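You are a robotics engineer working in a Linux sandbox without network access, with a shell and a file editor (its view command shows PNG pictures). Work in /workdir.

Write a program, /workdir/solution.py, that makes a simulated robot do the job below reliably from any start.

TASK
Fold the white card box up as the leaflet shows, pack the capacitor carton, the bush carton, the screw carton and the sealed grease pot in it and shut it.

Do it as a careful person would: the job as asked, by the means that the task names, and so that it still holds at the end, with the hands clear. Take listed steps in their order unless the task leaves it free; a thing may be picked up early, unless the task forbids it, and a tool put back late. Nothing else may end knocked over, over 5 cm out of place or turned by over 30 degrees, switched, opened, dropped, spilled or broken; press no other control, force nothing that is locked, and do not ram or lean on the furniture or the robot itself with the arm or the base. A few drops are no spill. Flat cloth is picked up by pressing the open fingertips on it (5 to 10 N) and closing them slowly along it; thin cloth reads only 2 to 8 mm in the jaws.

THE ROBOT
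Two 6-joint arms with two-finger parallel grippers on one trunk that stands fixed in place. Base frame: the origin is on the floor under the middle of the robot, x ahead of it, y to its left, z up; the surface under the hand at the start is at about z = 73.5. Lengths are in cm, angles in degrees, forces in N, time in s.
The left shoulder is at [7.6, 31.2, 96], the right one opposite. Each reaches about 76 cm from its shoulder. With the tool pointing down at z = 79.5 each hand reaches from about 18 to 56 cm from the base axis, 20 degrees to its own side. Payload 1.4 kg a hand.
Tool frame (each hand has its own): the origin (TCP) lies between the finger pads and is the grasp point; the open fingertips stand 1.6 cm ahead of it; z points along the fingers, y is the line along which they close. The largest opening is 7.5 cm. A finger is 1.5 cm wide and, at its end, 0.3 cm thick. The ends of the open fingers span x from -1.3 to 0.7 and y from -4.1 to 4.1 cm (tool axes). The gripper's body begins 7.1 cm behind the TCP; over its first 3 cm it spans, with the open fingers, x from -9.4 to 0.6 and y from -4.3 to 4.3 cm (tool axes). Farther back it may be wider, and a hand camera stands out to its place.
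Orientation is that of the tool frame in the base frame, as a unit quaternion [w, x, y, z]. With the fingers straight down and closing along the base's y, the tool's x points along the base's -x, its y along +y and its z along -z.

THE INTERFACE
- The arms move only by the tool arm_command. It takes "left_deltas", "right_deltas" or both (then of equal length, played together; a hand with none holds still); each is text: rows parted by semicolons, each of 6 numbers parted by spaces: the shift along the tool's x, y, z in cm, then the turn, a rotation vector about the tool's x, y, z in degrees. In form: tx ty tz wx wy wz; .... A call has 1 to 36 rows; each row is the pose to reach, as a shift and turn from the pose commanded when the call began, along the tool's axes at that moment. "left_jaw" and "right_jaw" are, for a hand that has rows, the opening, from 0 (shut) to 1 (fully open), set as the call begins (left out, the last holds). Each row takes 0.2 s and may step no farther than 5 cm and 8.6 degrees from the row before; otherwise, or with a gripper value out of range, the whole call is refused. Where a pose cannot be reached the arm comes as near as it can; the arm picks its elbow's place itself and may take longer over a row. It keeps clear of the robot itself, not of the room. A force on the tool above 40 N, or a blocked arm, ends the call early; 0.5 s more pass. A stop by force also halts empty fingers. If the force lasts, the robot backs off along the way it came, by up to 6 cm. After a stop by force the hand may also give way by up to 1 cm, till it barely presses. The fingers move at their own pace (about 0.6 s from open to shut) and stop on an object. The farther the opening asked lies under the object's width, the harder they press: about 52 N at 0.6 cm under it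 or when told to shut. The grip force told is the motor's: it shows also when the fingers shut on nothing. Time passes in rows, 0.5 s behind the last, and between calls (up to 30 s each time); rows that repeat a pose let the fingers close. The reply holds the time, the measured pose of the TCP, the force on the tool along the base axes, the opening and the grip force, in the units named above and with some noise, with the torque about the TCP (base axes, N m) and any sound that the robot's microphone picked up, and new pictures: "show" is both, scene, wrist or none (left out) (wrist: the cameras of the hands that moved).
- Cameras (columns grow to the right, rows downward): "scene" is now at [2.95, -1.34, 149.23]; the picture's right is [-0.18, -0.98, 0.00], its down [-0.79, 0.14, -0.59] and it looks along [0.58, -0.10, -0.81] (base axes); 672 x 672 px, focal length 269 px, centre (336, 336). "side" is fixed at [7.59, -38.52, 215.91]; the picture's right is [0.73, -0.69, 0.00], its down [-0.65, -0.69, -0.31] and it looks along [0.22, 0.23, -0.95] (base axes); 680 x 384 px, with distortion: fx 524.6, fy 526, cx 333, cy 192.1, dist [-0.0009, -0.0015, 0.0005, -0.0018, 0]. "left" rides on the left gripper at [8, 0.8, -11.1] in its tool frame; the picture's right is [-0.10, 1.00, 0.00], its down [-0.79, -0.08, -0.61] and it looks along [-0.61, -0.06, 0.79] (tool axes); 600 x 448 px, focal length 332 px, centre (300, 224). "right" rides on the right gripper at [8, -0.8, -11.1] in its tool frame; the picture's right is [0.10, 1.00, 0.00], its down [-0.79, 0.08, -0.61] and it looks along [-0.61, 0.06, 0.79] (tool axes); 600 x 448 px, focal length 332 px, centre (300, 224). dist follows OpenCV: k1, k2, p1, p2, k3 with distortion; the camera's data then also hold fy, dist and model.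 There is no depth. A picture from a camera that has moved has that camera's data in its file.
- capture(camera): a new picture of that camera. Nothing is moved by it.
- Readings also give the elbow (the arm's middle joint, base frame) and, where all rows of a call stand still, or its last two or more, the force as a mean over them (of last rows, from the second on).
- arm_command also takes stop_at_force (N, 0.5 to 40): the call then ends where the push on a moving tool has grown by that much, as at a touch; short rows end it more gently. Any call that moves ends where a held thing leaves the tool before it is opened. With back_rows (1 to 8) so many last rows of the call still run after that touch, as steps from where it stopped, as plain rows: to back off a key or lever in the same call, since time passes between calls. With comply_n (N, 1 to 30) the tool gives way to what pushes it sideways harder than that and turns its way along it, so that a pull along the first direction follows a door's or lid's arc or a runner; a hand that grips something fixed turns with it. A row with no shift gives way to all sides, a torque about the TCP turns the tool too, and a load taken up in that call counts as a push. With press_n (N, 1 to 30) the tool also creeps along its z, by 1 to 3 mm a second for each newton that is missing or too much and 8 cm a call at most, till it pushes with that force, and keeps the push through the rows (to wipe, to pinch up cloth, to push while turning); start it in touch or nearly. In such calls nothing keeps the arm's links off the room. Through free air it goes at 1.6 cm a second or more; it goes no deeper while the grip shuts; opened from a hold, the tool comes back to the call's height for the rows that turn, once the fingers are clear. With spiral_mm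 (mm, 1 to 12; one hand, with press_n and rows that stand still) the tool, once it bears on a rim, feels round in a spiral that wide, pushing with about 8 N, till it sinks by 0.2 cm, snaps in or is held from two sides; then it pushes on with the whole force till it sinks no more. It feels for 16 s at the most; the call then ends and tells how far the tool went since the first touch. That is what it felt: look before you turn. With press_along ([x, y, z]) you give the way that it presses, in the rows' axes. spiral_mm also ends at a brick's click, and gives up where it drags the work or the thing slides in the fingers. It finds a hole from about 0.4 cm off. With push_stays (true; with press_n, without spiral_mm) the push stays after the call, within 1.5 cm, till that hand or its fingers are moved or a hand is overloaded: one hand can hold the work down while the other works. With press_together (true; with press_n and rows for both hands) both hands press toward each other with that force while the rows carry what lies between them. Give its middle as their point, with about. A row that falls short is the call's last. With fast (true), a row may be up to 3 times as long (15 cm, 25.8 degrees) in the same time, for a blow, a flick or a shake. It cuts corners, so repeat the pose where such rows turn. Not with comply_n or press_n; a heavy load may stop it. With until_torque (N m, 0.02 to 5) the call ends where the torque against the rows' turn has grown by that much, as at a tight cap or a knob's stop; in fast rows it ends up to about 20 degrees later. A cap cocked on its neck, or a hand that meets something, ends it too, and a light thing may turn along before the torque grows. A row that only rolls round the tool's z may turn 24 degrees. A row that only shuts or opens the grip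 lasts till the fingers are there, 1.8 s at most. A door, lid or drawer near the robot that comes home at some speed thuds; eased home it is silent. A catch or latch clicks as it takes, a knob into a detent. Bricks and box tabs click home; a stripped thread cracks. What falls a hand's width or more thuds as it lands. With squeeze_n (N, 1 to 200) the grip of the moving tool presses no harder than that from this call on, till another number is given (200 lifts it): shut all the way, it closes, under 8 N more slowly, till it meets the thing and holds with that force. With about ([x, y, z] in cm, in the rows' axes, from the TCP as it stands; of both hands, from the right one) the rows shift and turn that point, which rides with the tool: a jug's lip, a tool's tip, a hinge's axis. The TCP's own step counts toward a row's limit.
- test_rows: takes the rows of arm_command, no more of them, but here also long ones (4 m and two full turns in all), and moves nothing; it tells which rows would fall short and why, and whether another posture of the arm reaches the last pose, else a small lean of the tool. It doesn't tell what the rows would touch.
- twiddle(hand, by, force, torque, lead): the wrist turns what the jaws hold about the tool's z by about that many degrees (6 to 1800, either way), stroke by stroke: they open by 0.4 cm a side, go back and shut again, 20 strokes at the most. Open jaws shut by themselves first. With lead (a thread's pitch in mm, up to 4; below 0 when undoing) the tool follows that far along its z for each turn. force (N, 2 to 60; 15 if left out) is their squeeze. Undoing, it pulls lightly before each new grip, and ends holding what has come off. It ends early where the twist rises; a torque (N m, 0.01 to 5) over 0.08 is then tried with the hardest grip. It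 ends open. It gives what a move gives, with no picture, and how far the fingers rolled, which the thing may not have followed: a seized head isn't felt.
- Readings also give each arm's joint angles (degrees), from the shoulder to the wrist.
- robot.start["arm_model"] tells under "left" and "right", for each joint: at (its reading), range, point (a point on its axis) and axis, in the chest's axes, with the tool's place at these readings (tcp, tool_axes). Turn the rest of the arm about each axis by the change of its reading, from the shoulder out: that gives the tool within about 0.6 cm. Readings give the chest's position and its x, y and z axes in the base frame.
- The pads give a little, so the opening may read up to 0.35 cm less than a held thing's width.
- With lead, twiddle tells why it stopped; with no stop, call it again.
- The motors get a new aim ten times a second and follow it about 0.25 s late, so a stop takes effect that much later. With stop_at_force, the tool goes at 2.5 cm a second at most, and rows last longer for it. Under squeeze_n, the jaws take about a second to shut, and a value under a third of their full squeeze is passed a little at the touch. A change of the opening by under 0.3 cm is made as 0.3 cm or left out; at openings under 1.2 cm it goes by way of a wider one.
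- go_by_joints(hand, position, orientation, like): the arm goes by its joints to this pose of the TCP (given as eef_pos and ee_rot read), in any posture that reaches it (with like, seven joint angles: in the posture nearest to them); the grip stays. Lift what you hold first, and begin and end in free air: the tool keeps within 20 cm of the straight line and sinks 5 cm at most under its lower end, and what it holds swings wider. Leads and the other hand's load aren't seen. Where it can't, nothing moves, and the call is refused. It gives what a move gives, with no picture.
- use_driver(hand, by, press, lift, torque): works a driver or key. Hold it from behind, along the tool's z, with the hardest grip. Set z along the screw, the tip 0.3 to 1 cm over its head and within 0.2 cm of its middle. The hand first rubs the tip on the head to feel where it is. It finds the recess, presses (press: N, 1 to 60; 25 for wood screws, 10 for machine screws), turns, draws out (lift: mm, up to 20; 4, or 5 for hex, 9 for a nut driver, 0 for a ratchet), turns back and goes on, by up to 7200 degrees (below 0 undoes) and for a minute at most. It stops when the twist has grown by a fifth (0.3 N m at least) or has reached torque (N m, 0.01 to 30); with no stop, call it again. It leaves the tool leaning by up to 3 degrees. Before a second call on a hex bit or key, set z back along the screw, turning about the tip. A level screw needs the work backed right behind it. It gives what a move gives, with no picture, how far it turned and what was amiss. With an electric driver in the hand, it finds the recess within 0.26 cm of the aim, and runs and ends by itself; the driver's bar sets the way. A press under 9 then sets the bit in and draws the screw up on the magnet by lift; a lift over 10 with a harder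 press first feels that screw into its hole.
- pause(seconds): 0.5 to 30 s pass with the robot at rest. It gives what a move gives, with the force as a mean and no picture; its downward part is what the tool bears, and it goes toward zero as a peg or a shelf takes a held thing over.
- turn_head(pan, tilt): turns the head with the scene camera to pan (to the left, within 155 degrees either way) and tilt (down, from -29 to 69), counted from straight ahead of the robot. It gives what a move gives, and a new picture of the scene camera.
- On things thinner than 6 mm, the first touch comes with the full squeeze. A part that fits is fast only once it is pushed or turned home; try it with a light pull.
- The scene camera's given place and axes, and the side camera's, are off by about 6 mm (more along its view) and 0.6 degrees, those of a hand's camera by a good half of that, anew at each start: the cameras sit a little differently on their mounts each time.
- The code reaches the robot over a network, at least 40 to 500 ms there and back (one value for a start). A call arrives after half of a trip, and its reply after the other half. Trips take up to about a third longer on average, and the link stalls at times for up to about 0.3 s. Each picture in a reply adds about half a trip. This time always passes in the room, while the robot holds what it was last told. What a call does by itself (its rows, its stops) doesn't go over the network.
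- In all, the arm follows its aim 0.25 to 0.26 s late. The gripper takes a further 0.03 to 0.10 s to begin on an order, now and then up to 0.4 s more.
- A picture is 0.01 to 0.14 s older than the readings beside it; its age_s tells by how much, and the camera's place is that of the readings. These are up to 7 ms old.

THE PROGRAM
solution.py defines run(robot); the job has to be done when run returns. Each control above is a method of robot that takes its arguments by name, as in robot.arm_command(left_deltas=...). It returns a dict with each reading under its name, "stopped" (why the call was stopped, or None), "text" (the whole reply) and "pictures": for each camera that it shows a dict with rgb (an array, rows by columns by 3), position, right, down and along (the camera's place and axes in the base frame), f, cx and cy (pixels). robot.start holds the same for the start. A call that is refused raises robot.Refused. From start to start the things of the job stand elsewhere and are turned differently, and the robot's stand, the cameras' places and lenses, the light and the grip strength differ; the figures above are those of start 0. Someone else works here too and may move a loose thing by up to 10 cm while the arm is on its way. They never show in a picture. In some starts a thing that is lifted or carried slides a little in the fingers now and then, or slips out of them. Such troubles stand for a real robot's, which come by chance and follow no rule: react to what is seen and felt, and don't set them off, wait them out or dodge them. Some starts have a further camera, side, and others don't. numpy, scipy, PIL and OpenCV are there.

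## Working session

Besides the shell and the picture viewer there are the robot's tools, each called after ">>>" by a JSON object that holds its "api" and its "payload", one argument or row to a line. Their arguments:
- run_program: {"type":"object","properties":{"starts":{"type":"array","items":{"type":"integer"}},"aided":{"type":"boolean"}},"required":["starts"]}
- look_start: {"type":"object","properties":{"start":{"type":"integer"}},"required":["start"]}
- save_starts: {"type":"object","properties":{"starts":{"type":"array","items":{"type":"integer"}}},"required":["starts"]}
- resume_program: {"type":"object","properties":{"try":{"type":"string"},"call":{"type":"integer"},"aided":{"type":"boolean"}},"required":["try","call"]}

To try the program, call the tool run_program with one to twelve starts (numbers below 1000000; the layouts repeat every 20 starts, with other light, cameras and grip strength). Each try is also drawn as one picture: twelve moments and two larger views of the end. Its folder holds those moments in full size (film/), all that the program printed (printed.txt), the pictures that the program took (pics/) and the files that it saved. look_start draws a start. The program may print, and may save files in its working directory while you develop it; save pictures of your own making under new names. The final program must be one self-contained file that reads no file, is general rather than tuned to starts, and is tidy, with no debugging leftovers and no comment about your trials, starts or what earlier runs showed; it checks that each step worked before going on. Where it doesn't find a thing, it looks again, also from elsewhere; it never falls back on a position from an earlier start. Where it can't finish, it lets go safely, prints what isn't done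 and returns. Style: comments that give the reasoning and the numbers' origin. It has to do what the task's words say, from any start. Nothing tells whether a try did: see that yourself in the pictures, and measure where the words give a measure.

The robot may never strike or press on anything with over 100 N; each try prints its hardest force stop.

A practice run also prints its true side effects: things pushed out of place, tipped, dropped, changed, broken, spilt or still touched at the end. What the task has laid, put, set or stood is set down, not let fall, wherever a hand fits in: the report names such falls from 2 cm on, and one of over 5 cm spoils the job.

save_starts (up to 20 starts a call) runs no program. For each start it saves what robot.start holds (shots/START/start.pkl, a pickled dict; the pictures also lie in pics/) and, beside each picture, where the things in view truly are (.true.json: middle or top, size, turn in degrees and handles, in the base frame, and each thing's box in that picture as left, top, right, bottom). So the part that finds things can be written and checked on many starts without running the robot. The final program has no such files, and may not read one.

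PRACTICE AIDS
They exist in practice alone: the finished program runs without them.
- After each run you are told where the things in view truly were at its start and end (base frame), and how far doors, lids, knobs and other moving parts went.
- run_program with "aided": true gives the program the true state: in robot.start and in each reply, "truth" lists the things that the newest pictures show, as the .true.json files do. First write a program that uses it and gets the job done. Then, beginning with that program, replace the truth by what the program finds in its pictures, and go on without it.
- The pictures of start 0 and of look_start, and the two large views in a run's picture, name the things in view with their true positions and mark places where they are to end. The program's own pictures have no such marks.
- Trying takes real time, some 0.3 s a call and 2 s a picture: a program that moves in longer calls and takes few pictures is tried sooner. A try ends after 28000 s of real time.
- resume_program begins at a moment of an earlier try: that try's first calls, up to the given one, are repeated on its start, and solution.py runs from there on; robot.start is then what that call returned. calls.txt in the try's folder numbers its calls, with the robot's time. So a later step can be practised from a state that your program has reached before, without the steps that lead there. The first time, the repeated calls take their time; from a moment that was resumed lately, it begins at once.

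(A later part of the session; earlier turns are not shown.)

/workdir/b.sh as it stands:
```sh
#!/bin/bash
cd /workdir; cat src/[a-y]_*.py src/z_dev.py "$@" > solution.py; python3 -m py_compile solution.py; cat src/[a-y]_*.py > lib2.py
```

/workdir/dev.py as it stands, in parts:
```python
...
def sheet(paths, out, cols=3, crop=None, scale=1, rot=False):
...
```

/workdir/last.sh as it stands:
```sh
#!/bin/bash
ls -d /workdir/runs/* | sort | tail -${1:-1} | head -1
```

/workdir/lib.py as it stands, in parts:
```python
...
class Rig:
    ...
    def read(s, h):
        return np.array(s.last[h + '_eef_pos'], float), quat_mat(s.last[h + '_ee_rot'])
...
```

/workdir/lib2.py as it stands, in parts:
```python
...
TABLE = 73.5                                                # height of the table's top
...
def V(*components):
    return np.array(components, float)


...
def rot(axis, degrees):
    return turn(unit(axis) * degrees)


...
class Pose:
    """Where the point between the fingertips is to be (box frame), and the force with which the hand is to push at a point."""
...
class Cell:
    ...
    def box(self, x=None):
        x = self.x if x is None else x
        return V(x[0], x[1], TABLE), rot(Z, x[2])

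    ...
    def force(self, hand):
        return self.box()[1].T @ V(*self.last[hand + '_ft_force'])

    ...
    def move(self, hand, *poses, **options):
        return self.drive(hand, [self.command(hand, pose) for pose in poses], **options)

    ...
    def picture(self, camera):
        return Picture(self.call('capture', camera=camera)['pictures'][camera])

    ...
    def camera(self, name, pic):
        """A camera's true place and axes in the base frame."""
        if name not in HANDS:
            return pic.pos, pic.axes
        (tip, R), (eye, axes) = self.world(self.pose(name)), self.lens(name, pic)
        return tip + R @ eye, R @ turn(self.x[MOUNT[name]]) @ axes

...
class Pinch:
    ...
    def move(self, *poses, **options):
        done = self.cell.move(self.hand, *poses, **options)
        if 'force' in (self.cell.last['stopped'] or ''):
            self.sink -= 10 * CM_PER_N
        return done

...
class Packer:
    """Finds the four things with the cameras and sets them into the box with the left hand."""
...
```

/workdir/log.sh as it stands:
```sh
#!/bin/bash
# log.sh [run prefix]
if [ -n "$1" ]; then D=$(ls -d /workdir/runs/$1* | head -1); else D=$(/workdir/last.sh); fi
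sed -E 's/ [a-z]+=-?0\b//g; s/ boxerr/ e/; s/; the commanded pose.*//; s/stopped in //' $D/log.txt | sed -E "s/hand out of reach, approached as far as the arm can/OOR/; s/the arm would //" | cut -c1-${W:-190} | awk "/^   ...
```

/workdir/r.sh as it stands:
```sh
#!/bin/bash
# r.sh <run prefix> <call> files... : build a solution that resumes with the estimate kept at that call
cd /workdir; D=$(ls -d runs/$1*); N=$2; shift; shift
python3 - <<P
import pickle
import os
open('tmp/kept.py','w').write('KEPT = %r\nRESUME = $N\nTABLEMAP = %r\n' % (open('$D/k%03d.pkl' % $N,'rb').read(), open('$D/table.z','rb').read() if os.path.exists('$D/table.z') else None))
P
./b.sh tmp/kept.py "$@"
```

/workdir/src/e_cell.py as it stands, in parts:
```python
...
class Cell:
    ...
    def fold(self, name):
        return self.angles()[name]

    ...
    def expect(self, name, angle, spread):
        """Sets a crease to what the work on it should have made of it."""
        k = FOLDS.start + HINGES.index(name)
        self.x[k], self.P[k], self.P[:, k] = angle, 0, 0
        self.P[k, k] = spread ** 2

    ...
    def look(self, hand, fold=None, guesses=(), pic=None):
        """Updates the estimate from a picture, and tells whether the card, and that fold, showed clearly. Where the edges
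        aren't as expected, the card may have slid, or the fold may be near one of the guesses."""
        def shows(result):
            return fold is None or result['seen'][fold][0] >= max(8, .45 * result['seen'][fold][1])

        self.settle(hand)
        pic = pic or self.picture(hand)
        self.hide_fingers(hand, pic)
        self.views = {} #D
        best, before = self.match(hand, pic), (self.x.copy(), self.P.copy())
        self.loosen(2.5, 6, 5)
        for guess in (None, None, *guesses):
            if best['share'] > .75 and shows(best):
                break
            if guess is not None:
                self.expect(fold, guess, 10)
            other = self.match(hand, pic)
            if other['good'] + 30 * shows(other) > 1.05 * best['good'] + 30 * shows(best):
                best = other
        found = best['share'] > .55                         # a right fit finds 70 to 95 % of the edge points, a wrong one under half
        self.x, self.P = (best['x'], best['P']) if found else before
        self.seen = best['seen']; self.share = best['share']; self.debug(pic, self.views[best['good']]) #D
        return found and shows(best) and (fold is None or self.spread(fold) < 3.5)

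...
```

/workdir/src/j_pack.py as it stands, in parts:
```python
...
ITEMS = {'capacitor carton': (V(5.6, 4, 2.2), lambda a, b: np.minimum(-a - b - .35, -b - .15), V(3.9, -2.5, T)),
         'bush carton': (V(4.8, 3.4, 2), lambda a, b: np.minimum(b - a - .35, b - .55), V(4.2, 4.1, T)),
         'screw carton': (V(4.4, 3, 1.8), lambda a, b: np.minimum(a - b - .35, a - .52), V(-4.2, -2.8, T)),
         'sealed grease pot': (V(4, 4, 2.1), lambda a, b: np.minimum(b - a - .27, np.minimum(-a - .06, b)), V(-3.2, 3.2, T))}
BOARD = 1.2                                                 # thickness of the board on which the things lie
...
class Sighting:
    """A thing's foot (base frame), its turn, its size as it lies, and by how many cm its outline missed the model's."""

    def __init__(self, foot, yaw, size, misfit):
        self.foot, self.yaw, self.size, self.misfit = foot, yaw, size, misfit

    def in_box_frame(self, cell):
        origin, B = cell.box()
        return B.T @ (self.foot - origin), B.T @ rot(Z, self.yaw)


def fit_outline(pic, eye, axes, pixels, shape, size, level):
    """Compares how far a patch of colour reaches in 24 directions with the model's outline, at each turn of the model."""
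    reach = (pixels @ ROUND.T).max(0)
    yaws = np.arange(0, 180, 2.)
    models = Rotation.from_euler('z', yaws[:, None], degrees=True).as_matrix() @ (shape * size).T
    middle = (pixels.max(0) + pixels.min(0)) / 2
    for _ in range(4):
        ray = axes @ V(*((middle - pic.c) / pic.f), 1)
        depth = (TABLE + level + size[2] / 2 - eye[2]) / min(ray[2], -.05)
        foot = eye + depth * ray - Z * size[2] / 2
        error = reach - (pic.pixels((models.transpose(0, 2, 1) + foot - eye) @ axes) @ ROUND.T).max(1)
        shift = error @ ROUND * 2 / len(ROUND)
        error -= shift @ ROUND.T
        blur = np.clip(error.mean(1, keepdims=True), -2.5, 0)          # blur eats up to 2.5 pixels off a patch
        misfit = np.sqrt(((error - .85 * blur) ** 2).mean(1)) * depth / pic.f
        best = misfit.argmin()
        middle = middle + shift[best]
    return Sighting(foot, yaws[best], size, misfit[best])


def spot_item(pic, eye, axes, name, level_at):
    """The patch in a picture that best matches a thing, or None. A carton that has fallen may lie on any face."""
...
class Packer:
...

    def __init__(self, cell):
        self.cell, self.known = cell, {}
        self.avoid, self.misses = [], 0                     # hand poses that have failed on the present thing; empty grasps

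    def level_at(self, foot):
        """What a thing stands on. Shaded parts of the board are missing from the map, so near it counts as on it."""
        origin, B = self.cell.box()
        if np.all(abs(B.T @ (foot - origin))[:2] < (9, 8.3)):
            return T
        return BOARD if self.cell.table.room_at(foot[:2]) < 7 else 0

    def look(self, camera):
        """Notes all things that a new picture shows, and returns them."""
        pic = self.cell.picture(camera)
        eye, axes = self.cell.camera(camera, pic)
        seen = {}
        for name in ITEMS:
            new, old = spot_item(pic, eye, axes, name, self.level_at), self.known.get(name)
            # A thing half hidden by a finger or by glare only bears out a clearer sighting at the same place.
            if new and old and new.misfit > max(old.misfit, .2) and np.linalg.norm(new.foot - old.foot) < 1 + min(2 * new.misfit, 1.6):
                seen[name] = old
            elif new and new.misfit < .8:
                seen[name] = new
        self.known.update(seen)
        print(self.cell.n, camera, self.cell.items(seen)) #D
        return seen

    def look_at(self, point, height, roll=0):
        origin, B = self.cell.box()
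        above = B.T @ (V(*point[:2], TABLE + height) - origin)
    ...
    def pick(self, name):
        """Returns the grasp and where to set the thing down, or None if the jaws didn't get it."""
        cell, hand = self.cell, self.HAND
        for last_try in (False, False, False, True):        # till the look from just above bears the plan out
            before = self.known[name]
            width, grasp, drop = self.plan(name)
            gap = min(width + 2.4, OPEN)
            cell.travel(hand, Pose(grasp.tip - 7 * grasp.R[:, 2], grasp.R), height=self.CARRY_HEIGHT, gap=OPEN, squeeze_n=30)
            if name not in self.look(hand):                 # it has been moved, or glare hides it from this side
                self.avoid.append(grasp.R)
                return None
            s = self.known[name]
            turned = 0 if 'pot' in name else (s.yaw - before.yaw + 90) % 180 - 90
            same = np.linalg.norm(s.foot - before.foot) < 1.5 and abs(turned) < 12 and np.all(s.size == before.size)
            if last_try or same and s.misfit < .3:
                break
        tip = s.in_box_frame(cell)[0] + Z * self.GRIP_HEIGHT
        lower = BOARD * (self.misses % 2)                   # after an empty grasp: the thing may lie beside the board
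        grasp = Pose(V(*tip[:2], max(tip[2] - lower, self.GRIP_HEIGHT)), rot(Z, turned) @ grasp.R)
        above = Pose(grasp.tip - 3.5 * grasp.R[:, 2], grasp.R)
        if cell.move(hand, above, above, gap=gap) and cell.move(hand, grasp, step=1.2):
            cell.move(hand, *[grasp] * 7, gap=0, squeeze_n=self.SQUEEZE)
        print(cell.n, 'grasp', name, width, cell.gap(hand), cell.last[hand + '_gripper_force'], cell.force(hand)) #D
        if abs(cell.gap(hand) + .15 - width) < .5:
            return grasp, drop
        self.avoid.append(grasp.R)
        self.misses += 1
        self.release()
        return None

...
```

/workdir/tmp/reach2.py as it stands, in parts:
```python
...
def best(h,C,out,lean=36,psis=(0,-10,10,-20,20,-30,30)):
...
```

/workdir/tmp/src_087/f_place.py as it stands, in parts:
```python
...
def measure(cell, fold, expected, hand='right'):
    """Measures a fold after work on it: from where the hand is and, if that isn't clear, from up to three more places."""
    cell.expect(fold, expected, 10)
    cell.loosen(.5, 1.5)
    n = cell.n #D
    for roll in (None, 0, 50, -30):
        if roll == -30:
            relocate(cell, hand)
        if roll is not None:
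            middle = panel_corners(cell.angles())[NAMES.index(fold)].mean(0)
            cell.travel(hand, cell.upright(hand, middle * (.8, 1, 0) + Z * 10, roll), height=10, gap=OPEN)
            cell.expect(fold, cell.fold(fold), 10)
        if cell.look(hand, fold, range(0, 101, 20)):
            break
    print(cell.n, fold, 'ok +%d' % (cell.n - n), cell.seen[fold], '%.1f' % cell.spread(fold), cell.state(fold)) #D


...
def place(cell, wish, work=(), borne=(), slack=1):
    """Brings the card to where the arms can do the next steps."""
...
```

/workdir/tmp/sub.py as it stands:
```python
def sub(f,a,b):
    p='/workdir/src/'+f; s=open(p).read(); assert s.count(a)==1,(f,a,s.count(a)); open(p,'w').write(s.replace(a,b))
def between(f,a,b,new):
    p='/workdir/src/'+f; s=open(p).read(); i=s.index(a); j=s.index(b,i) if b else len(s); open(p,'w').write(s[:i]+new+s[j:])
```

```bash
cd /workdir; cut -c1-170 runs/093_start100/log.txt | head -60; ls runs/093_start100 | tr '\n' ' ' | head -c 1500
```

```text
===== 0 finding the card [] boxerr -50.9 21.1 -151.0 m0
2 survey [ 50. -20. 150.] 0.9279515 edge 33.0
===== 2 the side walls [] boxerr -0.9 1.1 -1.0 m0
4 cal right True [ 0.01  0.23 -0.35] [ 0.04  0.01 -0.13 -1.29 -1.55  0.18] [] boxerr 0.0 0.2 -0.8 m199
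4 place [ 42.   -20.   150.25] off [-8.9   0.88  0.  ]
14 place [ 42.   -20.   153.57] off [-1.97  0.5   0.  ]
17 cal left True [-0.    0.13  0.25] [ 0.03  0.1   0.36  3.81  0.73 -1.1 ] [] boxerr -0.0 -0.1 -0.8 m168
18 place [ 42.   -20.   153.16] off [-1.97  0.57  0.  ]
27 place [ 42.   -20.   154.03] off [-0.96  0.06  0.  ]
27 pinch far room 20
33 level -1.8 share 0.83 short 1 sink 0.00
39 far ok +3 (47, 47) 2.0 [far 14/15] boxerr 0.1 0.2 -0.3 m137
47 far ok +1 (41, 41) 1.3 [far 30/30] boxerr -0.0 0.3 -0.2 m140
56 far ok +1 (41, 41) 1.2 [far 44/45] boxerr 0.0 0.3 -0.2 m143
66 far ok +1 (36, 36) 2.5 [far 65/65] boxerr -0.1 0.3 -0.1 m94
76 far ok +1 (35, 35) 2.1 [far -7/72] boxerr -0.1 0.4 -0.7 m96
81 level -1.8 share 1.02 short 2 sink 0.00
85 far ok +1 (35, 35) 2.1 [far -5/74] boxerr -0.1 0.4 0.1 m98
90 level -1.8 share 0.94 short 3 sink 0.00
94 far ok +1 (33, 34) 2.1 [far -7/74] boxerr -0.1 0.4 -0.3 m97
99 level -1.8 share 0.87 short 2 sink 0.00
103 far ok +1 (35, 35) 2.1 [far -4/74] boxerr -0.1 0.4 -0.3 m104
108 level -1.8 share 1.00 short -1 sink 0.00
112 far ok +1 (34, 34) 2.1 [far -4/74] boxerr -0.1 0.4 -0.6 m106
117 level -1.8 share 1.03 short 0 sink 0.00
121 far ok +1 (34, 34) 2.1 [far -3/74] boxerr -0.1 0.5 0.0 m103
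126 level -1.8 share 0.82 short 1 sink 0.00
130 far ok +1 (34, 34) 2.1 [far -4/74] boxerr -0.1 0.4 -0.4 m108
134 level -0.9 share 0.49 short 0 sink 0.00
138 far ok +1 (34, 34) 2.1 [far -5/74] boxerr -0.1 0.4 -0.6 m112
Trouble with the side walls: the far panel does not stay up
===== 139 the side walls [far -5/74] boxerr -0.1 0.4 -0.6 m112
141 place [ 42.   -20.   153.58] off [-2.86  1.3   0.  ]
150 place [ 42.  -20.  154.8] off [-1.04  0.51  0.  ]
150 pinch far room 20
152 approach: look failed [far 16/73] boxerr -0.1 0.2 -0.2 m75
164 far ok +1 (34, 35) 2.0 [far -8/74] boxerr -0.0 0.4 -0.5 m102
169 level -0.9 share 0.79 short 1 sink 0.11
173 far ok +1 (35, 35) 2.1 [far -3/74] boxerr -0.1 0.4 -0.8 m102
178 level -0.9 share 0.43 short 2 sink 0.11
182 far ok +1 (35, 35) 2.1 [far -4/74] boxerr -0.2 0.5 -0.9 m108
186 level -0.9 share 0.50 short 3 sink 0.00
190 far ok +1 (34, 34) 2.0 [far -4/74] boxerr -0.2 0.4 -0.3 m109
195 level -1.8 share 1.01 short 0 sink 0.00
199 far ok +1 (33, 34) 2.1 [far -1/74] boxerr -0.1 0.4 -0.5 m107
203 level -0.9 share 0.44 short 1 sink 0.00
207 far ok +1 (34, 35) 2.1 [far -1/74] boxerr -0.2 0.4 -0.8 m112
212 level -1.8 share 0.92 short 4 sink 0.00
216 far ok +1 (35, 36) 2.1 [far -3/74] boxerr -0.1 0.4 -1.0 m120
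221 level -1.8 share 0.81 short 1 sink 0.00
225 far ok +1 (34, 35) 2.1 [far -1/74] boxerr -0.2 0.5 -0.2 m118
229 level -0.9 share 0.48 short -0 sink 0.00
233 far ok +1 (34, 34) 2.1 [far -3/74] boxerr -0.2 0.5 -0.5 m117
238 level -1.8 share 0.93 short -1 sink 0.00
242 far ok +1 (34, 35) 2.2 [far -1/74] boxerr -0.3 0.5 -0.8 m123
248 level -1.8 share 0.83 short 4 sink 0.16
252 far ok +1 (33, 33) 2.1 [far -4/74] boxerr -0.2 0.5 -1.1 m127
261 level -2.7 share 0.85 short 1 sink 0.41
   ! 263 stopped in row 4 (right hand): the force on the tool passed its limit at 42 N (the reading []
265 far ok +1 (32, 34) 2.2 [far -0/73] boxerr -0.1 0.5 -0.4 m121
calls.txt film film.png forces.txt k000.pkl k002.pkl k004.pkl k012.pkl k014.pkl k017.pkl k027.pkl k029.pkl k037.pkl k039.pkl k047.pkl k056.pkl k066.pkl k076.pkl k085.pkl k094.pkl k103.pkl k112.pkl k121.pkl k130.pkl k138.pkl k139.pkl k141.pkl k150.pkl k152.pkl k154.pkl k156.pkl k164.pkl k173.pkl k182.pkl k190.pkl k199.pkl k207.pkl k216.pkl k225.pkl k233.pkl k242.pkl k252.pkl k265.pkl log.txt pics printed.txt s004.pkl s012.pkl s014.pkl s017.pkl s027.pkl s029.pkl s037.pkl s039.pkl s047.pkl s056.pkl s066.pkl s076.pkl s085.pkl s094.pkl s103.pkl s112.pkl s121.pkl s130.pkl s138.pkl s141.pkl s150.pkl s152.pkl s154.pkl s156.pkl s164.pkl s173.pkl s182.pkl s190.pkl s199.pkl s207.pkl s216.pkl s225.pkl s233.pkl s242.pkl s252.pkl s265.pkl solution.py table.z v004.jpg v012.jpg v014.jpg v017.jpg v027.jpg v029.jpg v037.jpg v039.jpg v047.jpg v056.jpg v066.jpg v076.jpg v085.jpg v094.jpg v103.jpg v112.jpg v121.jpg v130.jpg v138.jpg v141.jpg v150.jpg v152.jpg v154.jpg v156.jpg v164.jpg v173.jpg v182.jpg v190.jpg v199.jpg v207.jpg v216.jpg v225.jpg v233.jpg v242.jpg v252.jpg v265.jpg 
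```

```bash
cd /workdir; python3 -c "
import dev
dev.sheet(['runs/093_start100/v%03d.jpg'%n for n in (66,76,152,156)],'tmp/a.png',cols=2,scale=1)"
```

```text
(no output)
```

View /workdir/tmp/a.png

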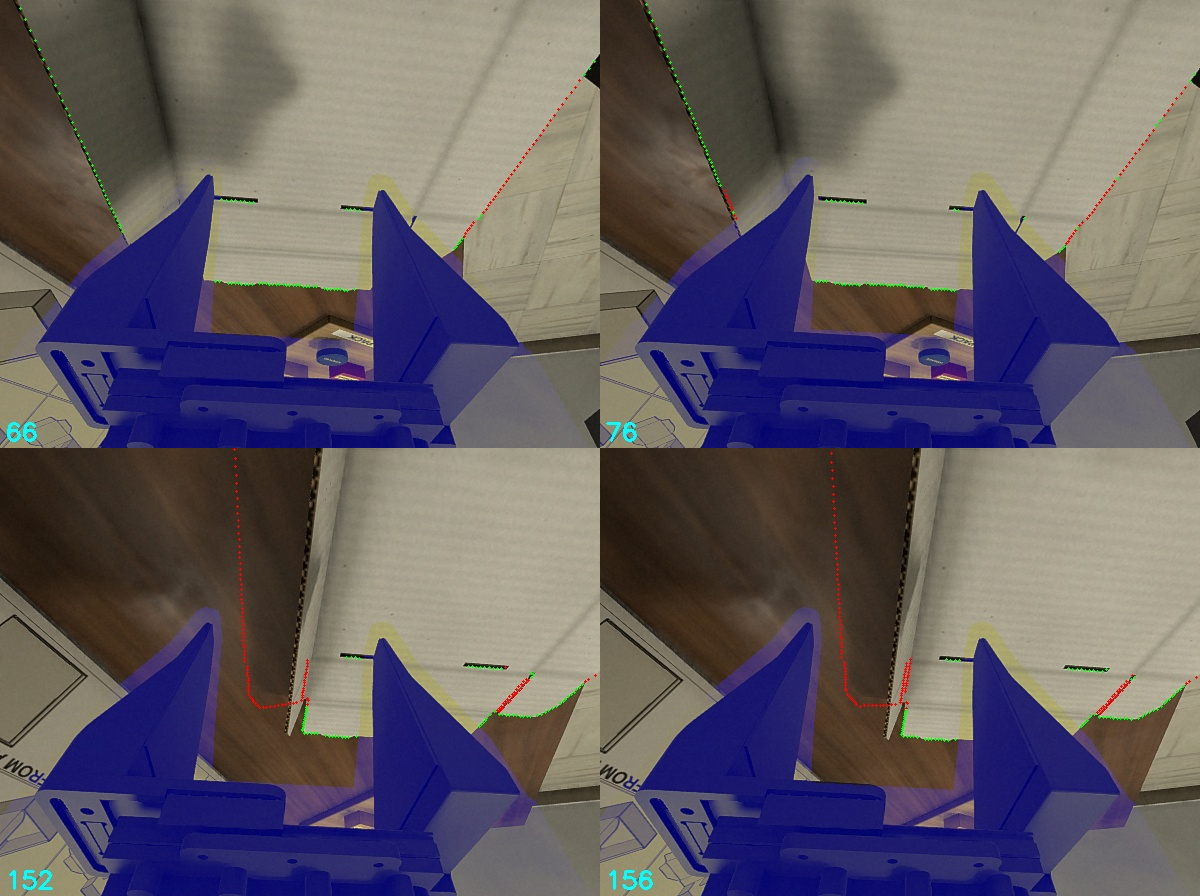

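```bash
cd /workdir; python3 - <<'E'
exec(open('/workdir/tmp/sub.py').read())
sub('f_place.py','''    """Measures a fold after work on it: from where the hand is and, if that isn't clear, from up to three more places."""''',
'''    """Measures a fold after work on it: from where the hand is and, if that isn't clear, from up to three more places.
    A line of sight meets the arc of a panel's edge twice, so an unexpected angle has to be borne out from the next place."""''')
sub('f_place.py','''            cell.expect(fold, cell.fold(fold), 10)
        if cell.look(hand, fold, range(0, 101, 20)):
            break''','''            expected = cell.fold(fold)
            cell.expect(fold, expected, 10)
        if cell.look(hand, fold, range(0, 101, 20)) and abs(cell.fold(fold) - expected) < 11:
            break''')
sub('e_cell.py','''            if best['share'] > .75 and shows(best):
                break''','''            if best['share'] > (.75 if guess is None else .6) and shows(best):
                break''')
E
sed -n '/= .* packing/,/= .* shutting/p' runs/093_start103/log.txt | cut -c1-200; grep -h "grasp\|left .*z[01]" runs/093_start10[0-9]/log.txt runs/093_start11*/log.txt | grep -c "z0.0"; grep -l "z0.0" runs/09[3]*/log.txt runs/08[467]*/log.txt
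```

```text
===== 533 packing [front 86/90 top 80/79 inner 180/179 back 29/-0 flap 56/57 near 89/89 nf 90/90 nb 91/91 nw 90/90 far 89/89 ff 90/90 fb 92/92 fw 96/96] boxerr -0.1 -0.1 0.7 m209
534 place [ 39.    -8.62 183.  ] off [-0.42  1.09  0.28]
536 scene cap m0.67 z1.2! e-2.4,1.6,12 | bus m0.10 z1.2 e-0.1,1.7,2 | scr m0.35 z1.2 e-0.4,1.6,18 | sea m0.08 z0.0 e0.2,1.9,0
538 left cap m0.12 z1.2 e-0.3,0.1,0 | bus m0.03 z1.2 e-0.1,0.2,0 | scr m0.55 z1.2! e1.0,-0.4,4
   plan 3.40 w4.0 slant 15 [ 3.9 -2.5]
540 left cap m0.11 z1.2 e-0.1,0.3,0 | bus m0.07 z1.2 e0.1,0.5,2 | scr m0.07 z1.2 e0.1,0.1,0 | sea m0.07 z0.0 e-1.7,-0.7,0
543 grasp capacitor carton 4.0 3.92 10.2 [-0.01 -0.3   0.6 ]
547 drop capacitor carton True 3.92 [ 0.16 -0.91  0.7 ] [-0.15  0.21  0.36]
551 left cap m0.07 z0.3 e0.0,-0.4,2
553 left cap m0.07 z0.3 e0.0,-0.4,2 | bus m0.04 z1.2 e-0.2,-0.0,0 | scr m0.07 z1.2 e0.1,0.1,0
   plan 3.01 w3.4 slant 22 [4.2 4.1]
555 left bus m0.05 z1.2 e-0.1,0.4,0 | scr m0.07 z1.2 e0.1,0.1,0 | sea m0.06 z0.0 e-1.3,-0.5,0
558 grasp bush carton 3.4 3.35 10.1 [-0.46  0.92 -0.4 ]
562 drop bush carton True 3.35 [-1.97  6.9   5.9 ] [-0.02 -0.08  0.43]
566 left cap m0.07 z0.3 e0.0,-0.4,2 | bus m0.04 z0.3 e0.0,-0.6,1
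568 left scr m0.06 z1.2 e-0.2,0.1,0 | sea m0.06 z0.0 e-1.3,-0.5,0
   plan 3.50 w3.0 slant 15 [-4.2 -2.8]
570 left scr m0.09 z1.2 e-0.2,0.4,0 | sea m0.10 z0.0 e-0.9,-0.7,0
573 grasp screw carton 3.0 2.94 10.9 [-0.92 -0.46 -0.3 ]
577 drop screw carton True 2.94 [-8.04  8.27  3.3 ] [-0.15 -0.32  0.28]
581 left cap m0.07 z0.3 e0.0,-0.4,2 | bus m0.05 z0.3 e-0.0,-0.6,-1 | scr m0.04 z0.3 e-0.0,-0.5,0
583 left bus m0.05 z0.3 e-0.0,-0.6,-1 | sea m0.02 z0.0 e0.3,0.0,0
   plan 3.24 w4.0 slant 29 [-3.2  3.2]
585 left sea m0.07 z0.0 e0.8,2.0,0
   plan 3.24 w4.0 slant 29 [-3.2  3.2]
587 left sea m0.03 z0.0 e-0.4,-1.1,0
   plan 3.24 w4.0 slant 29 [-3.2  3.2]
589 left sea m0.05 z0.0 e-0.4,-1.1,0
   ! 591 stopped in row 3 (left hand): the force on the tool passed its limit at 42 N (the readings []
591 grasp sealed grease pot 4.0 6.4 0.1 [-2.95 -1.07  4.6 ]
595 left bus m0.05 z0.3 e-0.0,-0.6,-1 | sea m0.02 z0.0 e0.2,-0.1,0
   plan 3.24 w4.0 slant 29 [-3.2  3.2]
597 left sea m0.04 z0.0 e0.1,-1.2,0
   ! 599 stopped in row 3 (left hand): the force on the tool passed its limit at 40 N (the readings []
599 grasp sealed grease pot 4.0 6.4 0.1 [-2.26 -1.2   3.  ]
603 left bus m0.05 z0.3 e-0.0,-0.6,-1 | sea m0.02 z0.0 e0.2,-0.1,0
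   plan 3.13 w4.0 slant 22 [-3.2  3.2]
605 left sea m0.05 z0.0 e0.7,-0.7,0
   ! 607 stopped in row 3 (left hand): the force on the tool passed its limit at 43 N (the readings []
607 grasp sealed grease pot 4.0 6.37 0.0 [1.   0.06 6.1 ]
611 left cap m0.07 z0.3 e0.0,-0.4,2 | bus m0.20 z0.3 e-0.4,1.0,-15 | sea m0.02 z0.0 e0.2,0.0,0
   plan 3.17 w4.0 slant 22 [-3.2  3.2]
613 left bus m0.20 z0.3 e-0.4,1.0,-15 | sea m0.06 z0.0 e1.1,-0.2,0
   ! 614  ["left hand out of reach, approached as far as the arm can: row 2 (row 2: the arm would meet the robot's body; short by 1.1 cm and 0.0 degrees)"]
614 grasp sealed grease pot 4.0 6.4 0.1 [ 3.86 -0.97  0.8 ]
618 left cap m0.07 z0.3 e0.0,-0.4,2 | bus m0.20 z0.3 e-0.4,1.0,-15 | sea m0.02 z0.0 e0.2,-0.0,0
   plan 3.19 w4.0 slant 29 [-3.2  3.2]
620 left sea m0.08 z0.0 e0.7,2.1,0
   plan 3.19 w4.0 slant 29 [-3.2  3.2]
622 left sea m0.07 z0.0 e0.7,1.9,0
625 grasp sealed grease pot 4.0 3.59 8.7 [ 3.31  4.66 27.1 ]
   ! 629 stopped in row 3 (left hand): the held thing left the tool; the commanded pose is now the  []
629 drop sealed grease pot True 1.92 [-7.38  7.24 -2.4 ] [-0.05  0.15  0.09]
633 left bus m0.39 z0.3 e0.0,-1.2,45 | scr m0.04 z0.3 e-0.0,-1.7,3 | sea m0.48 z0.3 e0.3,-1.2,0
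635 left cap m0.07 z0.3 e0.0,-0.4,2 | bus m0.06 z0.3 e-0.1,-0.6,-1 | scr m0.06 z0.3 e-0.1,-0.5,-1 | sea m0.44 z0.3 e0.3,-1.2,0
===== 635 shutting the lid [front 86/90 top 80/79 inner 180/179 back 29/30 flap 56/57 near 89/89 nf 90/90 nb 91/91 nw 92/90 far 88/89 ff 90/90 fb 92/92 fw 96/96] boxerr -0.4 -0.3 0.6 m87
20
runs/093_start103/log.txt
runs/093_start106/log.txt
runs/093_start108/log.txt
runs/084_start46/log.txt
runs/084_start47/log.txt
runs/084_start48/log.txt
runs/087_start46/log.txt
```

```bash
cd /workdir; for f in runs/093_start106 runs/093_start108 runs/084_start46 runs/084_start47 runs/084_start48 runs/087_start46; do echo $f; grep "z0.0" $f/log.txt | cut -c1-200 | head -4; done; ls runs/093_start103/pics | tr '\n' ' ' | tail -c 900; python3 - <<'E'
import zlib,pickle,cv2,numpy as np
ims=[]
for s in ('093_start103','093_start106','093_start108','084_start47'):
    e,c=pickle.loads(zlib.decompress(open(f'/workdir/runs/{s}/table.z','rb').read()))
    ims.append(cv2.resize((c*4).astype(np.uint8)[::-1,::-1],None,fx=2,fy=2))
cv2.imwrite('/workdir/tmp/a.png',np.vstack([np.hstack(ims[:2]),np.hstack(ims[2:])]))
E
```

```text
runs/093_start106
571 left bus m0.41 z0.0! e-12.1,30.6,-64 | scr m0.04 z1.2 e-0.0,0.1,-1 | sea m0.09 z1.2 e0.1,0.2,0
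586 left bus m0.23 z0.0! e-14.8,29.0,-78 | sea m0.03 z1.2 e0.1,0.3,0
runs/093_start108
574 left bus m0.41 z0.0! e-20.8,35.4,45 | sea m0.03 z1.2 e-0.1,0.3,0
runs/084_start46
570 left cap m0.76 z0.3 e-2.7,-4.7,40 | bus m0.36 z0.0! e-28.5,22.4,-4 | sea m0.03 z1.2 e-0.8,-1.9,0
runs/084_start47
536 left bus m0.77 z0.0! e-14.5,34.2,39 | sea m0.08 z1.2 e0.2,-0.8,0
runs/084_start48
584 left bus m0.22 z0.0! e-11.7,30.9,39 | scr m0.07 z1.2 e-0.4,0.9,1 | sea m0.04 z1.2 e-0.3,0.8,0
runs/087_start46
574 left bus m0.26 z0.0! e-17.2,28.8,-80 | sea m0.03 z1.2 e-0.0,0.2,0
eft.json 641_left.png 643_left.json 643_left.png 645_left.json 645_left.png 647_left.json 647_left.png 654_left.json 654_left.png 656_left.json 656_left.png 662_left.json 662_left.png 664_left.json 664_left.png 670_left.json 670_left.png 672_left.json 672_left.png 677_left.json 677_left.png 679_left.json 679_left.png 681_left.json 681_left.png 687_left.json 687_left.png 693_left.json 693_left.png 695_left.json 695_left.png 697_left.json 697_left.png 701_right.json 701_right.png 707_scene.json 707_scene.png 709_scene.json 709_scene.png 711_left.json 711_left.png 712_scene.json 712_scene.png 716_scene.json 716_scene.png 719_left.json 719_left.png 722_left.json 722_left.png 725_left.json 725_left.png 728_left.json 728_left.png 731_left.json 731_left.png 734_left.json 734_left.png 737_left.json 737_left.png 740_scene.json 740_scene.png 743_scene.json 743_scene.png 746_left.json 746_left.png 
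```

View /workdir/tmp/a.png

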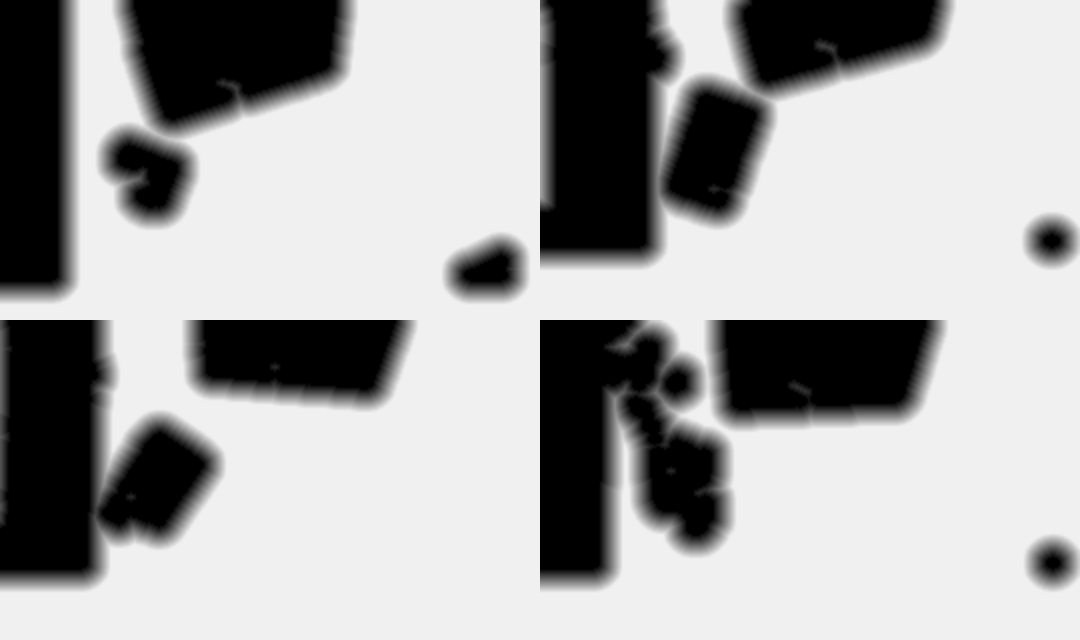

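```bash
cd /workdir; cp -r src tmp/src_093; python3 - <<'E'
exec(open('/workdir/tmp/sub.py').read())
sub('j_pack.py','''    """A thing's foot (base frame), its turn, its size as it lies, and by how many cm its outline missed the model's."""

    def __init__(self, foot, yaw, size, misfit):
        self.foot, self.yaw, self.size, self.misfit = foot, yaw, size, misfit
''','''    """A thing's foot (base frame), its turn, its size as it lies, by how many cm its outline missed the model's,
    and the line of sight along which it was seen."""

    def __init__(self, foot, yaw, size, misfit, ray=-Z):
        self.foot, self.yaw, self.size, self.misfit, self.ray = foot, yaw, size, misfit, ray

    def foot_at(self, level):
        """Where the foot is if the thing stands so high above the table."""
        return self.foot + self.ray * (TABLE + level - self.foot[2]) / min(self.ray[2], -.05)
''')
sub('j_pack.py','return Sighting(foot, yaws[best], size, misfit[best])','return Sighting(foot, yaws[best], size, misfit[best], ray)')
between('j_pack.py','''    def __init__(self, cell):
        self.cell, self.known = cell, {}''','''            # A thing half hidden''','''    def __init__(self, cell):
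        self.cell, self.known, self.levels = cell, {}, dict.fromkeys(ITEMS, BOARD)
        self.avoid = []                                     # hand poses that have failed on the present thing

    def is_inside(self, foot):
        origin, B = self.cell.box()
        return np.all(abs(B.T @ (foot - origin))[:2] < (9, 8.3))

    def triangulate(self, name, new, old):
        """A thing that was moved or has slipped may lie on the table instead of the board. Two clear views agree within
        0.6 cm at the right level, and differ at the wrong one if they are from different sides."""
        apart = {level: np.linalg.norm(new.foot_at(level) - old.foot_at(level)) for level in (0, BOARD)}
        if max(new.misfit, old.misfit) < .2 and min(apart.values()) < .6 and abs(apart[0] - apart[BOARD]) > .6:
            self.levels[name] = min(apart, key=apart.get)
            new.foot = new.foot_at(self.levels[name])

    def look(self, camera):
        """Notes all things that a new picture shows, and returns them."""
        pic = self.cell.picture(camera)
        eye, axes = self.cell.camera(camera, pic)
        seen = {}
        for name in ITEMS:
            old = self.known.get(name)
            new = spot_item(pic, eye, axes, name, lambda foot: T if self.is_inside(foot) else self.levels[name])
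            if new and camera == 'scene':                   # its place is off by up to 2 cm, however well the outline fits
                new.misfit = max(new.misfit, .25)
            if new and old and not self.is_inside(new.foot):
                self.triangulate(name, new, old)
''')
sub('j_pack.py','''        tip = s.in_box_frame(cell)[0] + Z * self.GRIP_HEIGHT
        lower = BOARD * (self.misses % 2)                   # after an empty grasp: the thing may lie beside the board
        grasp = Pose(V(*tip[:2], max(tip[2] - lower, self.GRIP_HEIGHT)), rot(Z, turned) @ grasp.R)
''','''        grasp = Pose(s.in_box_frame(cell)[0] + Z * self.GRIP_HEIGHT, rot(Z, turned) @ grasp.R)
''')
sub('j_pack.py','''        if cell.move(hand, above, above, gap=gap) and cell.move(hand, grasp, step=1.2):
''','''        if cell.move(hand, above, above, gap=gap) and cell.move(hand, grasp, step=1.2) and cell.force(hand)[2] < 18:
''')
sub('j_pack.py','''        self.misses += 1
''','')
sub('j_pack.py','''        self.avoid, self.misses = [], 0
        for _ in range(9):''','''        self.avoid = []
        for _ in range(9):''')
E
cat tmp/sub.py; sed -n 76,125p src/j_pack.py; ./b.sh; for d in runs/093_start1*; do grep -h " grasp " $d/log.txt | awk '{print $1-1}' | while read n; do grep "^$n l" $d/forces.txt; done; done | awk '{print $0}' | sed -E 's/.*F //' | sort | uniq -c | sort -rn | head -30; grep -n "=====" runs/093_start103/log.txt | cut -c1-40; cat exp/first*.py 2>/dev/null | head
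```

```text
def sub(f,a,b):
    p='/workdir/src/'+f; s=open(p).read(); assert s.count(a)==1,(f,a,s.count(a)); open(p,'w').write(s.replace(a,b))
def between(f,a,b,new):
    p='/workdir/src/'+f; s=open(p).read(); i=s.index(a); j=s.index(b,i) if b else len(s); open(p,'w').write(s[:i]+new+s[j:])
def waist(name):
    """Points on and inside a thing's outline at half its height, for a size of 1."""
    square = np.array([(x, y, .5) for x in (-.5, 0, .5) for y in (-.5, 0, .5)])
    return square / np.c_[np.maximum(2 * np.hypot(*square.T[:2]), 1)[:, None] * (1, 1), np.ones(9)] if 'pot' in name else square


def finger_points(gap):
    """Points on the outside of both fingers and under the camera, from the fingertips, in tool axes."""
    z = np.arange(1.6, -6, -.8)
    flare, thick = (np.interp(-z, [-f[0] for f in FINGER], [f[k] for f in FINGER]) for k in (1, 2))
    points = [np.c_[.7 + (flare - .7) * part, side * (gap / 2 + thick * (1 - .7 * part)), z]
              for side in (-1, 1) for part in np.linspace(0, 1, 7)]
    return np.vstack(points + [[(x, y, -9.5) for x in np.arange(6, 10.1, .8) for y in np.arange(-2.4, 2.5, .8)]]) - TIP


class Packer:
    """Finds the four things with the cameras and sets them into the box with the left hand."""
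    HAND, GRIP_HEIGHT, CARRY_HEIGHT = 'left', .6, 8.5      # fingertips over a thing's foot; over the table, to clear the walls
    SQUEEZE = 8                                             # N: ample for things of under 100 g, and gentle on a carton

    def __init__(self, cell):
        self.cell, self.known, self.levels = cell, {}, dict.fromkeys(ITEMS, BOARD)
        self.avoid = []                                     # hand poses that have failed on the present thing

    def is_inside(self, foot):
        origin, B = self.cell.box()
        return np.all(abs(B.T @ (foot - origin))[:2] < (9, 8.3))

    def triangulate(self, name, new, old):
        """A thing that was moved or has slipped may lie on the table instead of the board. Two clear views agree within
        0.6 cm at the right level, and differ at the wrong one if they are from different sides."""
        apart = {level: np.linalg.norm(new.foot_at(level) - old.foot_at(level)) for level in (0, BOARD)}
        if max(new.misfit, old.misfit) < .2 and min(apart.values()) < .6 and abs(apart[0] - apart[BOARD]) > .6:
            self.levels[name] = min(apart, key=apart.get)
            new.foot = new.foot_at(self.levels[name])

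    def look(self, camera):
        """Notes all things that a new picture shows, and returns them."""
        pic = self.cell.picture(camera)
        eye, axes = self.cell.camera(camera, pic)
        seen = {}
        for name in ITEMS:
            old = self.known.get(name)
            new = spot_item(pic, eye, axes, name, lambda foot: T if self.is_inside(foot) else self.levels[name])
            if new and camera == 'scene':                   # its place is off by up to 2 cm, however well the outline fits
                new.misfit = max(new.misfit, .25)
            if new and old and not self.is_inside(new.foot):
                self.triangulate(name, new, old)
            # A thing half hidden by a finger or by glare only bears out a clearer sighting at the same place.
            if new and old and new.misfit > max(old.misfit, .2) and np.linalg.norm(new.foot - old.foot) < 1 + min(2 * new.misfit, 1.6):
      2 [ 0. -1.  1.] gap 6.40 grip 0
      1 [3. 0. 3.] gap 6.36 grip 0
      1 [3. 0. 2.] gap 5.96 grip 0
      1 [2. 1. 3.] gap 5.83 grip 0
      1 [2. 1. 2.] gap 6.37 grip 0
      1 [11. -0.  1.] gap 6.30 grip 0
      1 [10. -2.  1.] gap 5.70 grip 0
      1 [1. 1. 2.] gap 5.82 grip 0
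      1 [1. 1. 1.] gap 5.39 grip 0
      1 [1. 0. 3.] gap 5.72 grip 0
      1 [0. 1. 1.] gap 6.39 grip 0
      1 [0. 0. 2.] gap 6.41 grip 0
      1 [0. 0. 0.] gap 5.36 grip 0
      1 [-6.  3.  0.] gap 6.51 grip 0
      1 [-4.  2.  0.] gap 5.49 grip 0
      1 [-1. -0.  2.] gap 6.31 grip 0
      1 [-1. -0.  1.] gap 5.69 grip 0
      1 [-1.  1.  2.] gap 5.80 grip 0
      1 [-1.  0.  1.] gap 6.37 grip 0
      1 [-1.  0.  1.] gap 5.40 grip 0
      1 [-0. -1.  2.] gap 5.81 grip 0
      1 [-0.  1.  1.] gap 7.46 grip 0
      1 [ 7.  7. 29.] gap 6.37 grip 0
      1 [ 6. -2.  2.] gap 5.36 grip 0
      1 [ 5. -2.  3.] gap 5.98 grip 0
      1 [ 5. -1.  2.] gap 6.37 grip 0
      1 [ 4. -3.  1.] gap 6.44 grip 0
      1 [ 4. -3.  1.] gap 6.40 grip 0
      1 [ 4. -2.  1.] gap 5.40 grip 0
      1 [ 4. -1.  1.] gap 5.50 grip 0
1:===== 0 finding the card [] boxerr -35
3:===== 3 the side walls [] boxerr 0.1 1
37:===== 179 the ears [near 89/84 nf 0/-
47:===== 236 the front wall [near 84/78 
81:===== 368 creasing the wings and the 
108:===== 503 the back wall [front 90/90
115:===== 533 packing [front 86/90 top 8
170:===== 635 shutting the lid [front 86
```

```bash
cd /workdir; cat > exp/lev0.py <<'E'
FIRST = 6
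STEPS = STEPS[:7]
_pi = Packer.__init__
def _init(s, cell):
    _pi(s, cell); s.levels = dict.fromkeys(ITEMS, 0)
Packer.__init__ = _init
E
sed -n '533,535p' runs/093_start103/calls.txt | cut -c1-150; ./r.sh 093_start103 533 exp/lev0.py
```

```text
533 1114.8 s capture
534 1120.8 s arm_command
535 1124.2 s arm_command
```

>>> {"api": "resume_program", "payload": {
  "try": "093_start103",
  "call": 533,
  "aided": true
}}

```text
start 103: the program ran to its end; ended at 1263 s after 66 calls; force stops 2, the hardest at 47 N; side effects: none; picture: runs/094_start103/film.png
truly, at the start (base frame, cm): white card box middle [35.9, -12.2, 73.6], turned 179.0 degrees; capacitor carton middle [47.0, 20.0, 75.8], turned -112.0 degrees; white card box inside top [35.9, -12.4, 73.8], turned 179.0 degrees; bush carton middle [38.8, 15.7, 75.7], turned -112.0 degrees; screw carton middle [36.7, 24.1, 75.6], turned -112.0 degrees; sealed grease pot middle [29.5, 19.4, 75.7], turned -112.0 degrees; spares board middle [38.7, 19.5, 74.1], turned -112.0 degrees; white card box right front ear middle [24.2, -0.7, 73.6], turned to -0.0 degrees (shut 90.0, open 0.0); white card box front wall middle [36.0, -0.9, 73.6], turned to -0.0 degrees (shut 90.0, open 0.0); white card box wall top middle [36.1, 2.1, 73.6], turned to -0.0 degrees (shut 90.0, open 0.0); white card box right side middle [24.0, -12.0, 73.6], turned to 0.0 degrees (shut 90.0, open 0.0); white card box inner wall middle [36.1, 5.1, 73.6], turned to -0.0 degrees (shut 90.0, open 0.0); white card box left front ear middle [47.8, -1.1, 73.6], turned to -0.0 degrees (shut 90.0, open 0.0); white card box right back ear middle [23.9, -23.2, 73.6], turned to 0.0 degrees (shut 90.0, open 0.0); white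 card box left side middle [47.7, -12.4, 73.6], turned to 0.0 degrees (shut 90.0, open 0.0); white card box back wall middle [35.7, -23.5, 73.6], turned to -0.0 degrees (shut 90.0, open 0.0)
truly, at the end (base frame, cm): white card box middle [39.5, -9.6, 73.6], turned -178.0 degrees; capacitor carton middle [36.0, -7.6, 74.9], turned -27.0 degrees; white card box inside top [39.5, -9.7, 73.8], turned -178.0 degrees; bush carton middle [34.8, -13.6, 74.8], turned -12.0 degrees; screw carton middle [43.7, -6.7, 74.7], turned -87.0 degrees; sealed grease pot middle [43.0, -12.7, 74.9], turned -131.0 degrees; white card box lid flap middle [40.7, -37.1, 86.5], turned to 56.7 degrees (shut 90.0, open 0.0); white card box right lid wing middle [31.7, -29.6, 82.3], turned to 90.2 degrees (shut 90.0, open 0.0); white card box lid middle [40.4, -29.9, 80.3], turned to -0.3 degrees (shut 90.0, open 0.0); white card box left lid wing middle [48.8, -28.8, 82.3], turned to 96.0 degrees (shut 90.0, open 0.0); white card box right back ear middle [33.6, -18.1, 76.4], turned to 90.7 degrees (shut 90.0, open 0.0); white card box back wall middle [40.0, -20.5, 75.0], turned to 29.8 degrees (shut 90.0, open 0.0); spares board middle [38.7, 19.5, 74.1], turned -112.0 degrees; white card box left back ear middle [46.1, -17.5, 76.4], turned to 92.1 degrees (shut 90.0, open 0.0); white card box right side middle [30.3, -9.9, 76.3], turned to 88.8 degrees (shut 90.0, open 0.0)
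truly, parts that move: white card box right front ear turns from 90 (shut) to 0 (open) degrees: -0 at the start, -17.9 to 162.5 on the way, 89.6 at the end; white card box front wall turns from 90 (shut) to 0 (open) degrees: -0 at the start, -0.4 to 90.6 on the way, 89.6 at the end; white card box wall top turns from 90 (shut) to 0 (open) degrees: -0 at the start, -0.5 to 80.9 on the way, 78.8 at the end; white card box right side turns from 90 (shut) to 0 (open) degrees: 0 at the start, 0 to 143 on the way, 88.8 at the end; white card box inner wall turns from 90 (shut) to 0 (open) degrees: -0 at the start, -0 to 125.9 on the way, 100.3 at the end; white card box left front ear turns from 90 (shut) to 0 (open) degrees: -0 at the start, -22.1 to 163.4 on the way, 89.6 at the end; white card box right back ear turns from 90 (shut) to 0 (open) degrees: 0 at the start, -17.8 to 166.8 on the way, 90.7 at the end; white card box left side turns from 90 (shut) to 0 (open) degrees: 0 at the start, 0 to 146.4 on the way, 88.8 at the end
```

```bash
cd /workdir; W=170 ./log.sh
```

```text
===== 533 packing [front 86/90 top 80/79 inner 180/179 back 29/? flap 56/57 near 89/89 nf 90/90 nb 91/? nw 90/90 far 89/89 ff 90/90 fb 92/? fw 96/?] e -0.1 -0.1 0.7 m0
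534 place [ 39.    -8.62 183.  ] off [-0.42  1.09  0.28]
536 scene cap m0.64 z0.0! e-1.2,2.2,6 | bus m0.25 z0.0 e0.5,2.0,2 | scr m0.33 z0.0 e0.1,2.0,18 | sea m0.25 z0.0 e0.2,1.9,0
538 left cap m0.06 z0.0 e0.2,-0.1,0 | bus m0.06 z0.0 e-0.1,-0.3,0
   plan 3.40 w4.0 slant 15 [ 3.9 -2.5]
540 left cap m0.03 z1.2 e-0.1,0.3,0 | bus m0.06 z0.0 e-0.1,-0.3,0 | scr m0.03 z0.0 e-1.1,-0.4,0 | sea m0.07 z0.0 e-1.8,-0.7,0
543 grasp capacitor carton 4.0 3.92 10.1 [ 0.77 -0.64  0.4 ]
547 drop capacitor carton True 3.92 [-2.   4.2  4. ] [-0.03  0.1   0.45]
551 left cap m0.07 z0.3 e-0.0,-0.4,1
553 left cap m0.07 z0.3 e-0.0,-0.4,1 | bus m0.10 z0.0 e0.2,-0.2,0 | scr m0.16 z1.2 e0.2,-0.3,-6
   plan 3.01 w3.4 slant 22 [4.2 4.1]
555 left bus m0.09 z0.0 e-0.6,-0.7,2 | scr m0.16 z1.2 e0.2,-0.3,-6 | sea m0.08 z0.0 e-1.5,-0.6,0
558 grasp bush carton 3.4 3.38 7.3 [ 2.56 -3.12 15.7 ]
562 drop bush carton True 3.38 [-0.86  0.74  1.1 ] [-0.   -0.21 -0.11]
566 left cap m0.07 z0.3 e-0.0,-0.4,1 | bus m0.05 z0.3 e-0.0,-0.6,2
568 left scr m0.05 z1.2 e-0.2,0.2,0 | sea m0.36 z0.0 e0.2,-0.4,0
   plan 3.50 w3.0 slant 15 [-4.2 -2.8]
570 left scr m0.09 z1.2 e-0.1,0.5,0 | sea m0.08 z0.0 e-1.0,-0.7,0
573 grasp screw carton 3.0 2.94 10.5 [-0.19  0.31 -0.4 ]
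577 drop screw carton True 2.94 [ 2.14 -1.3   2.1 ] [-0.05 -0.35  0.16]
581 left cap m0.07 z0.3 e-0.0,-0.4,1 | bus m0.06 z0.3 e-0.2,-0.6,0 | scr m0.05 z0.3 e-0.1,-0.5,-1
583 left bus m0.06 z0.3 e-0.2,-0.6,0 | sea m0.03 z1.2 e-0.2,0.1,0
   plan 3.33 w4.0 slant 22 [-3.2  3.2]
585 left sea m0.05 z1.2 e-0.3,0.3,0
588 grasp sealed grease pot 4.0 3.89 7.9 [ 0.06 -0.8  -0.3 ]
592 drop sealed grease pot True 3.89 [-1.73  1.48  0.9 ] [-0.14  0.11  0.09]
596 left bus m0.06 z0.3 e-0.2,-0.6,0 | scr m0.05 z0.3 e-0.1,-0.5,-1 | sea m0.02 z0.3 e-0.2,-0.7,0
598 left cap m0.07 z0.3 e-0.0,-0.4,1 | bus m0.07 z0.3 e-0.1,-0.6,0 | scr m0.05 z0.3 e-0.1,-0.5,1 | sea m0.03 z0.3 e-0.1,-0.5,0
The box is folded, packed and shut.
```

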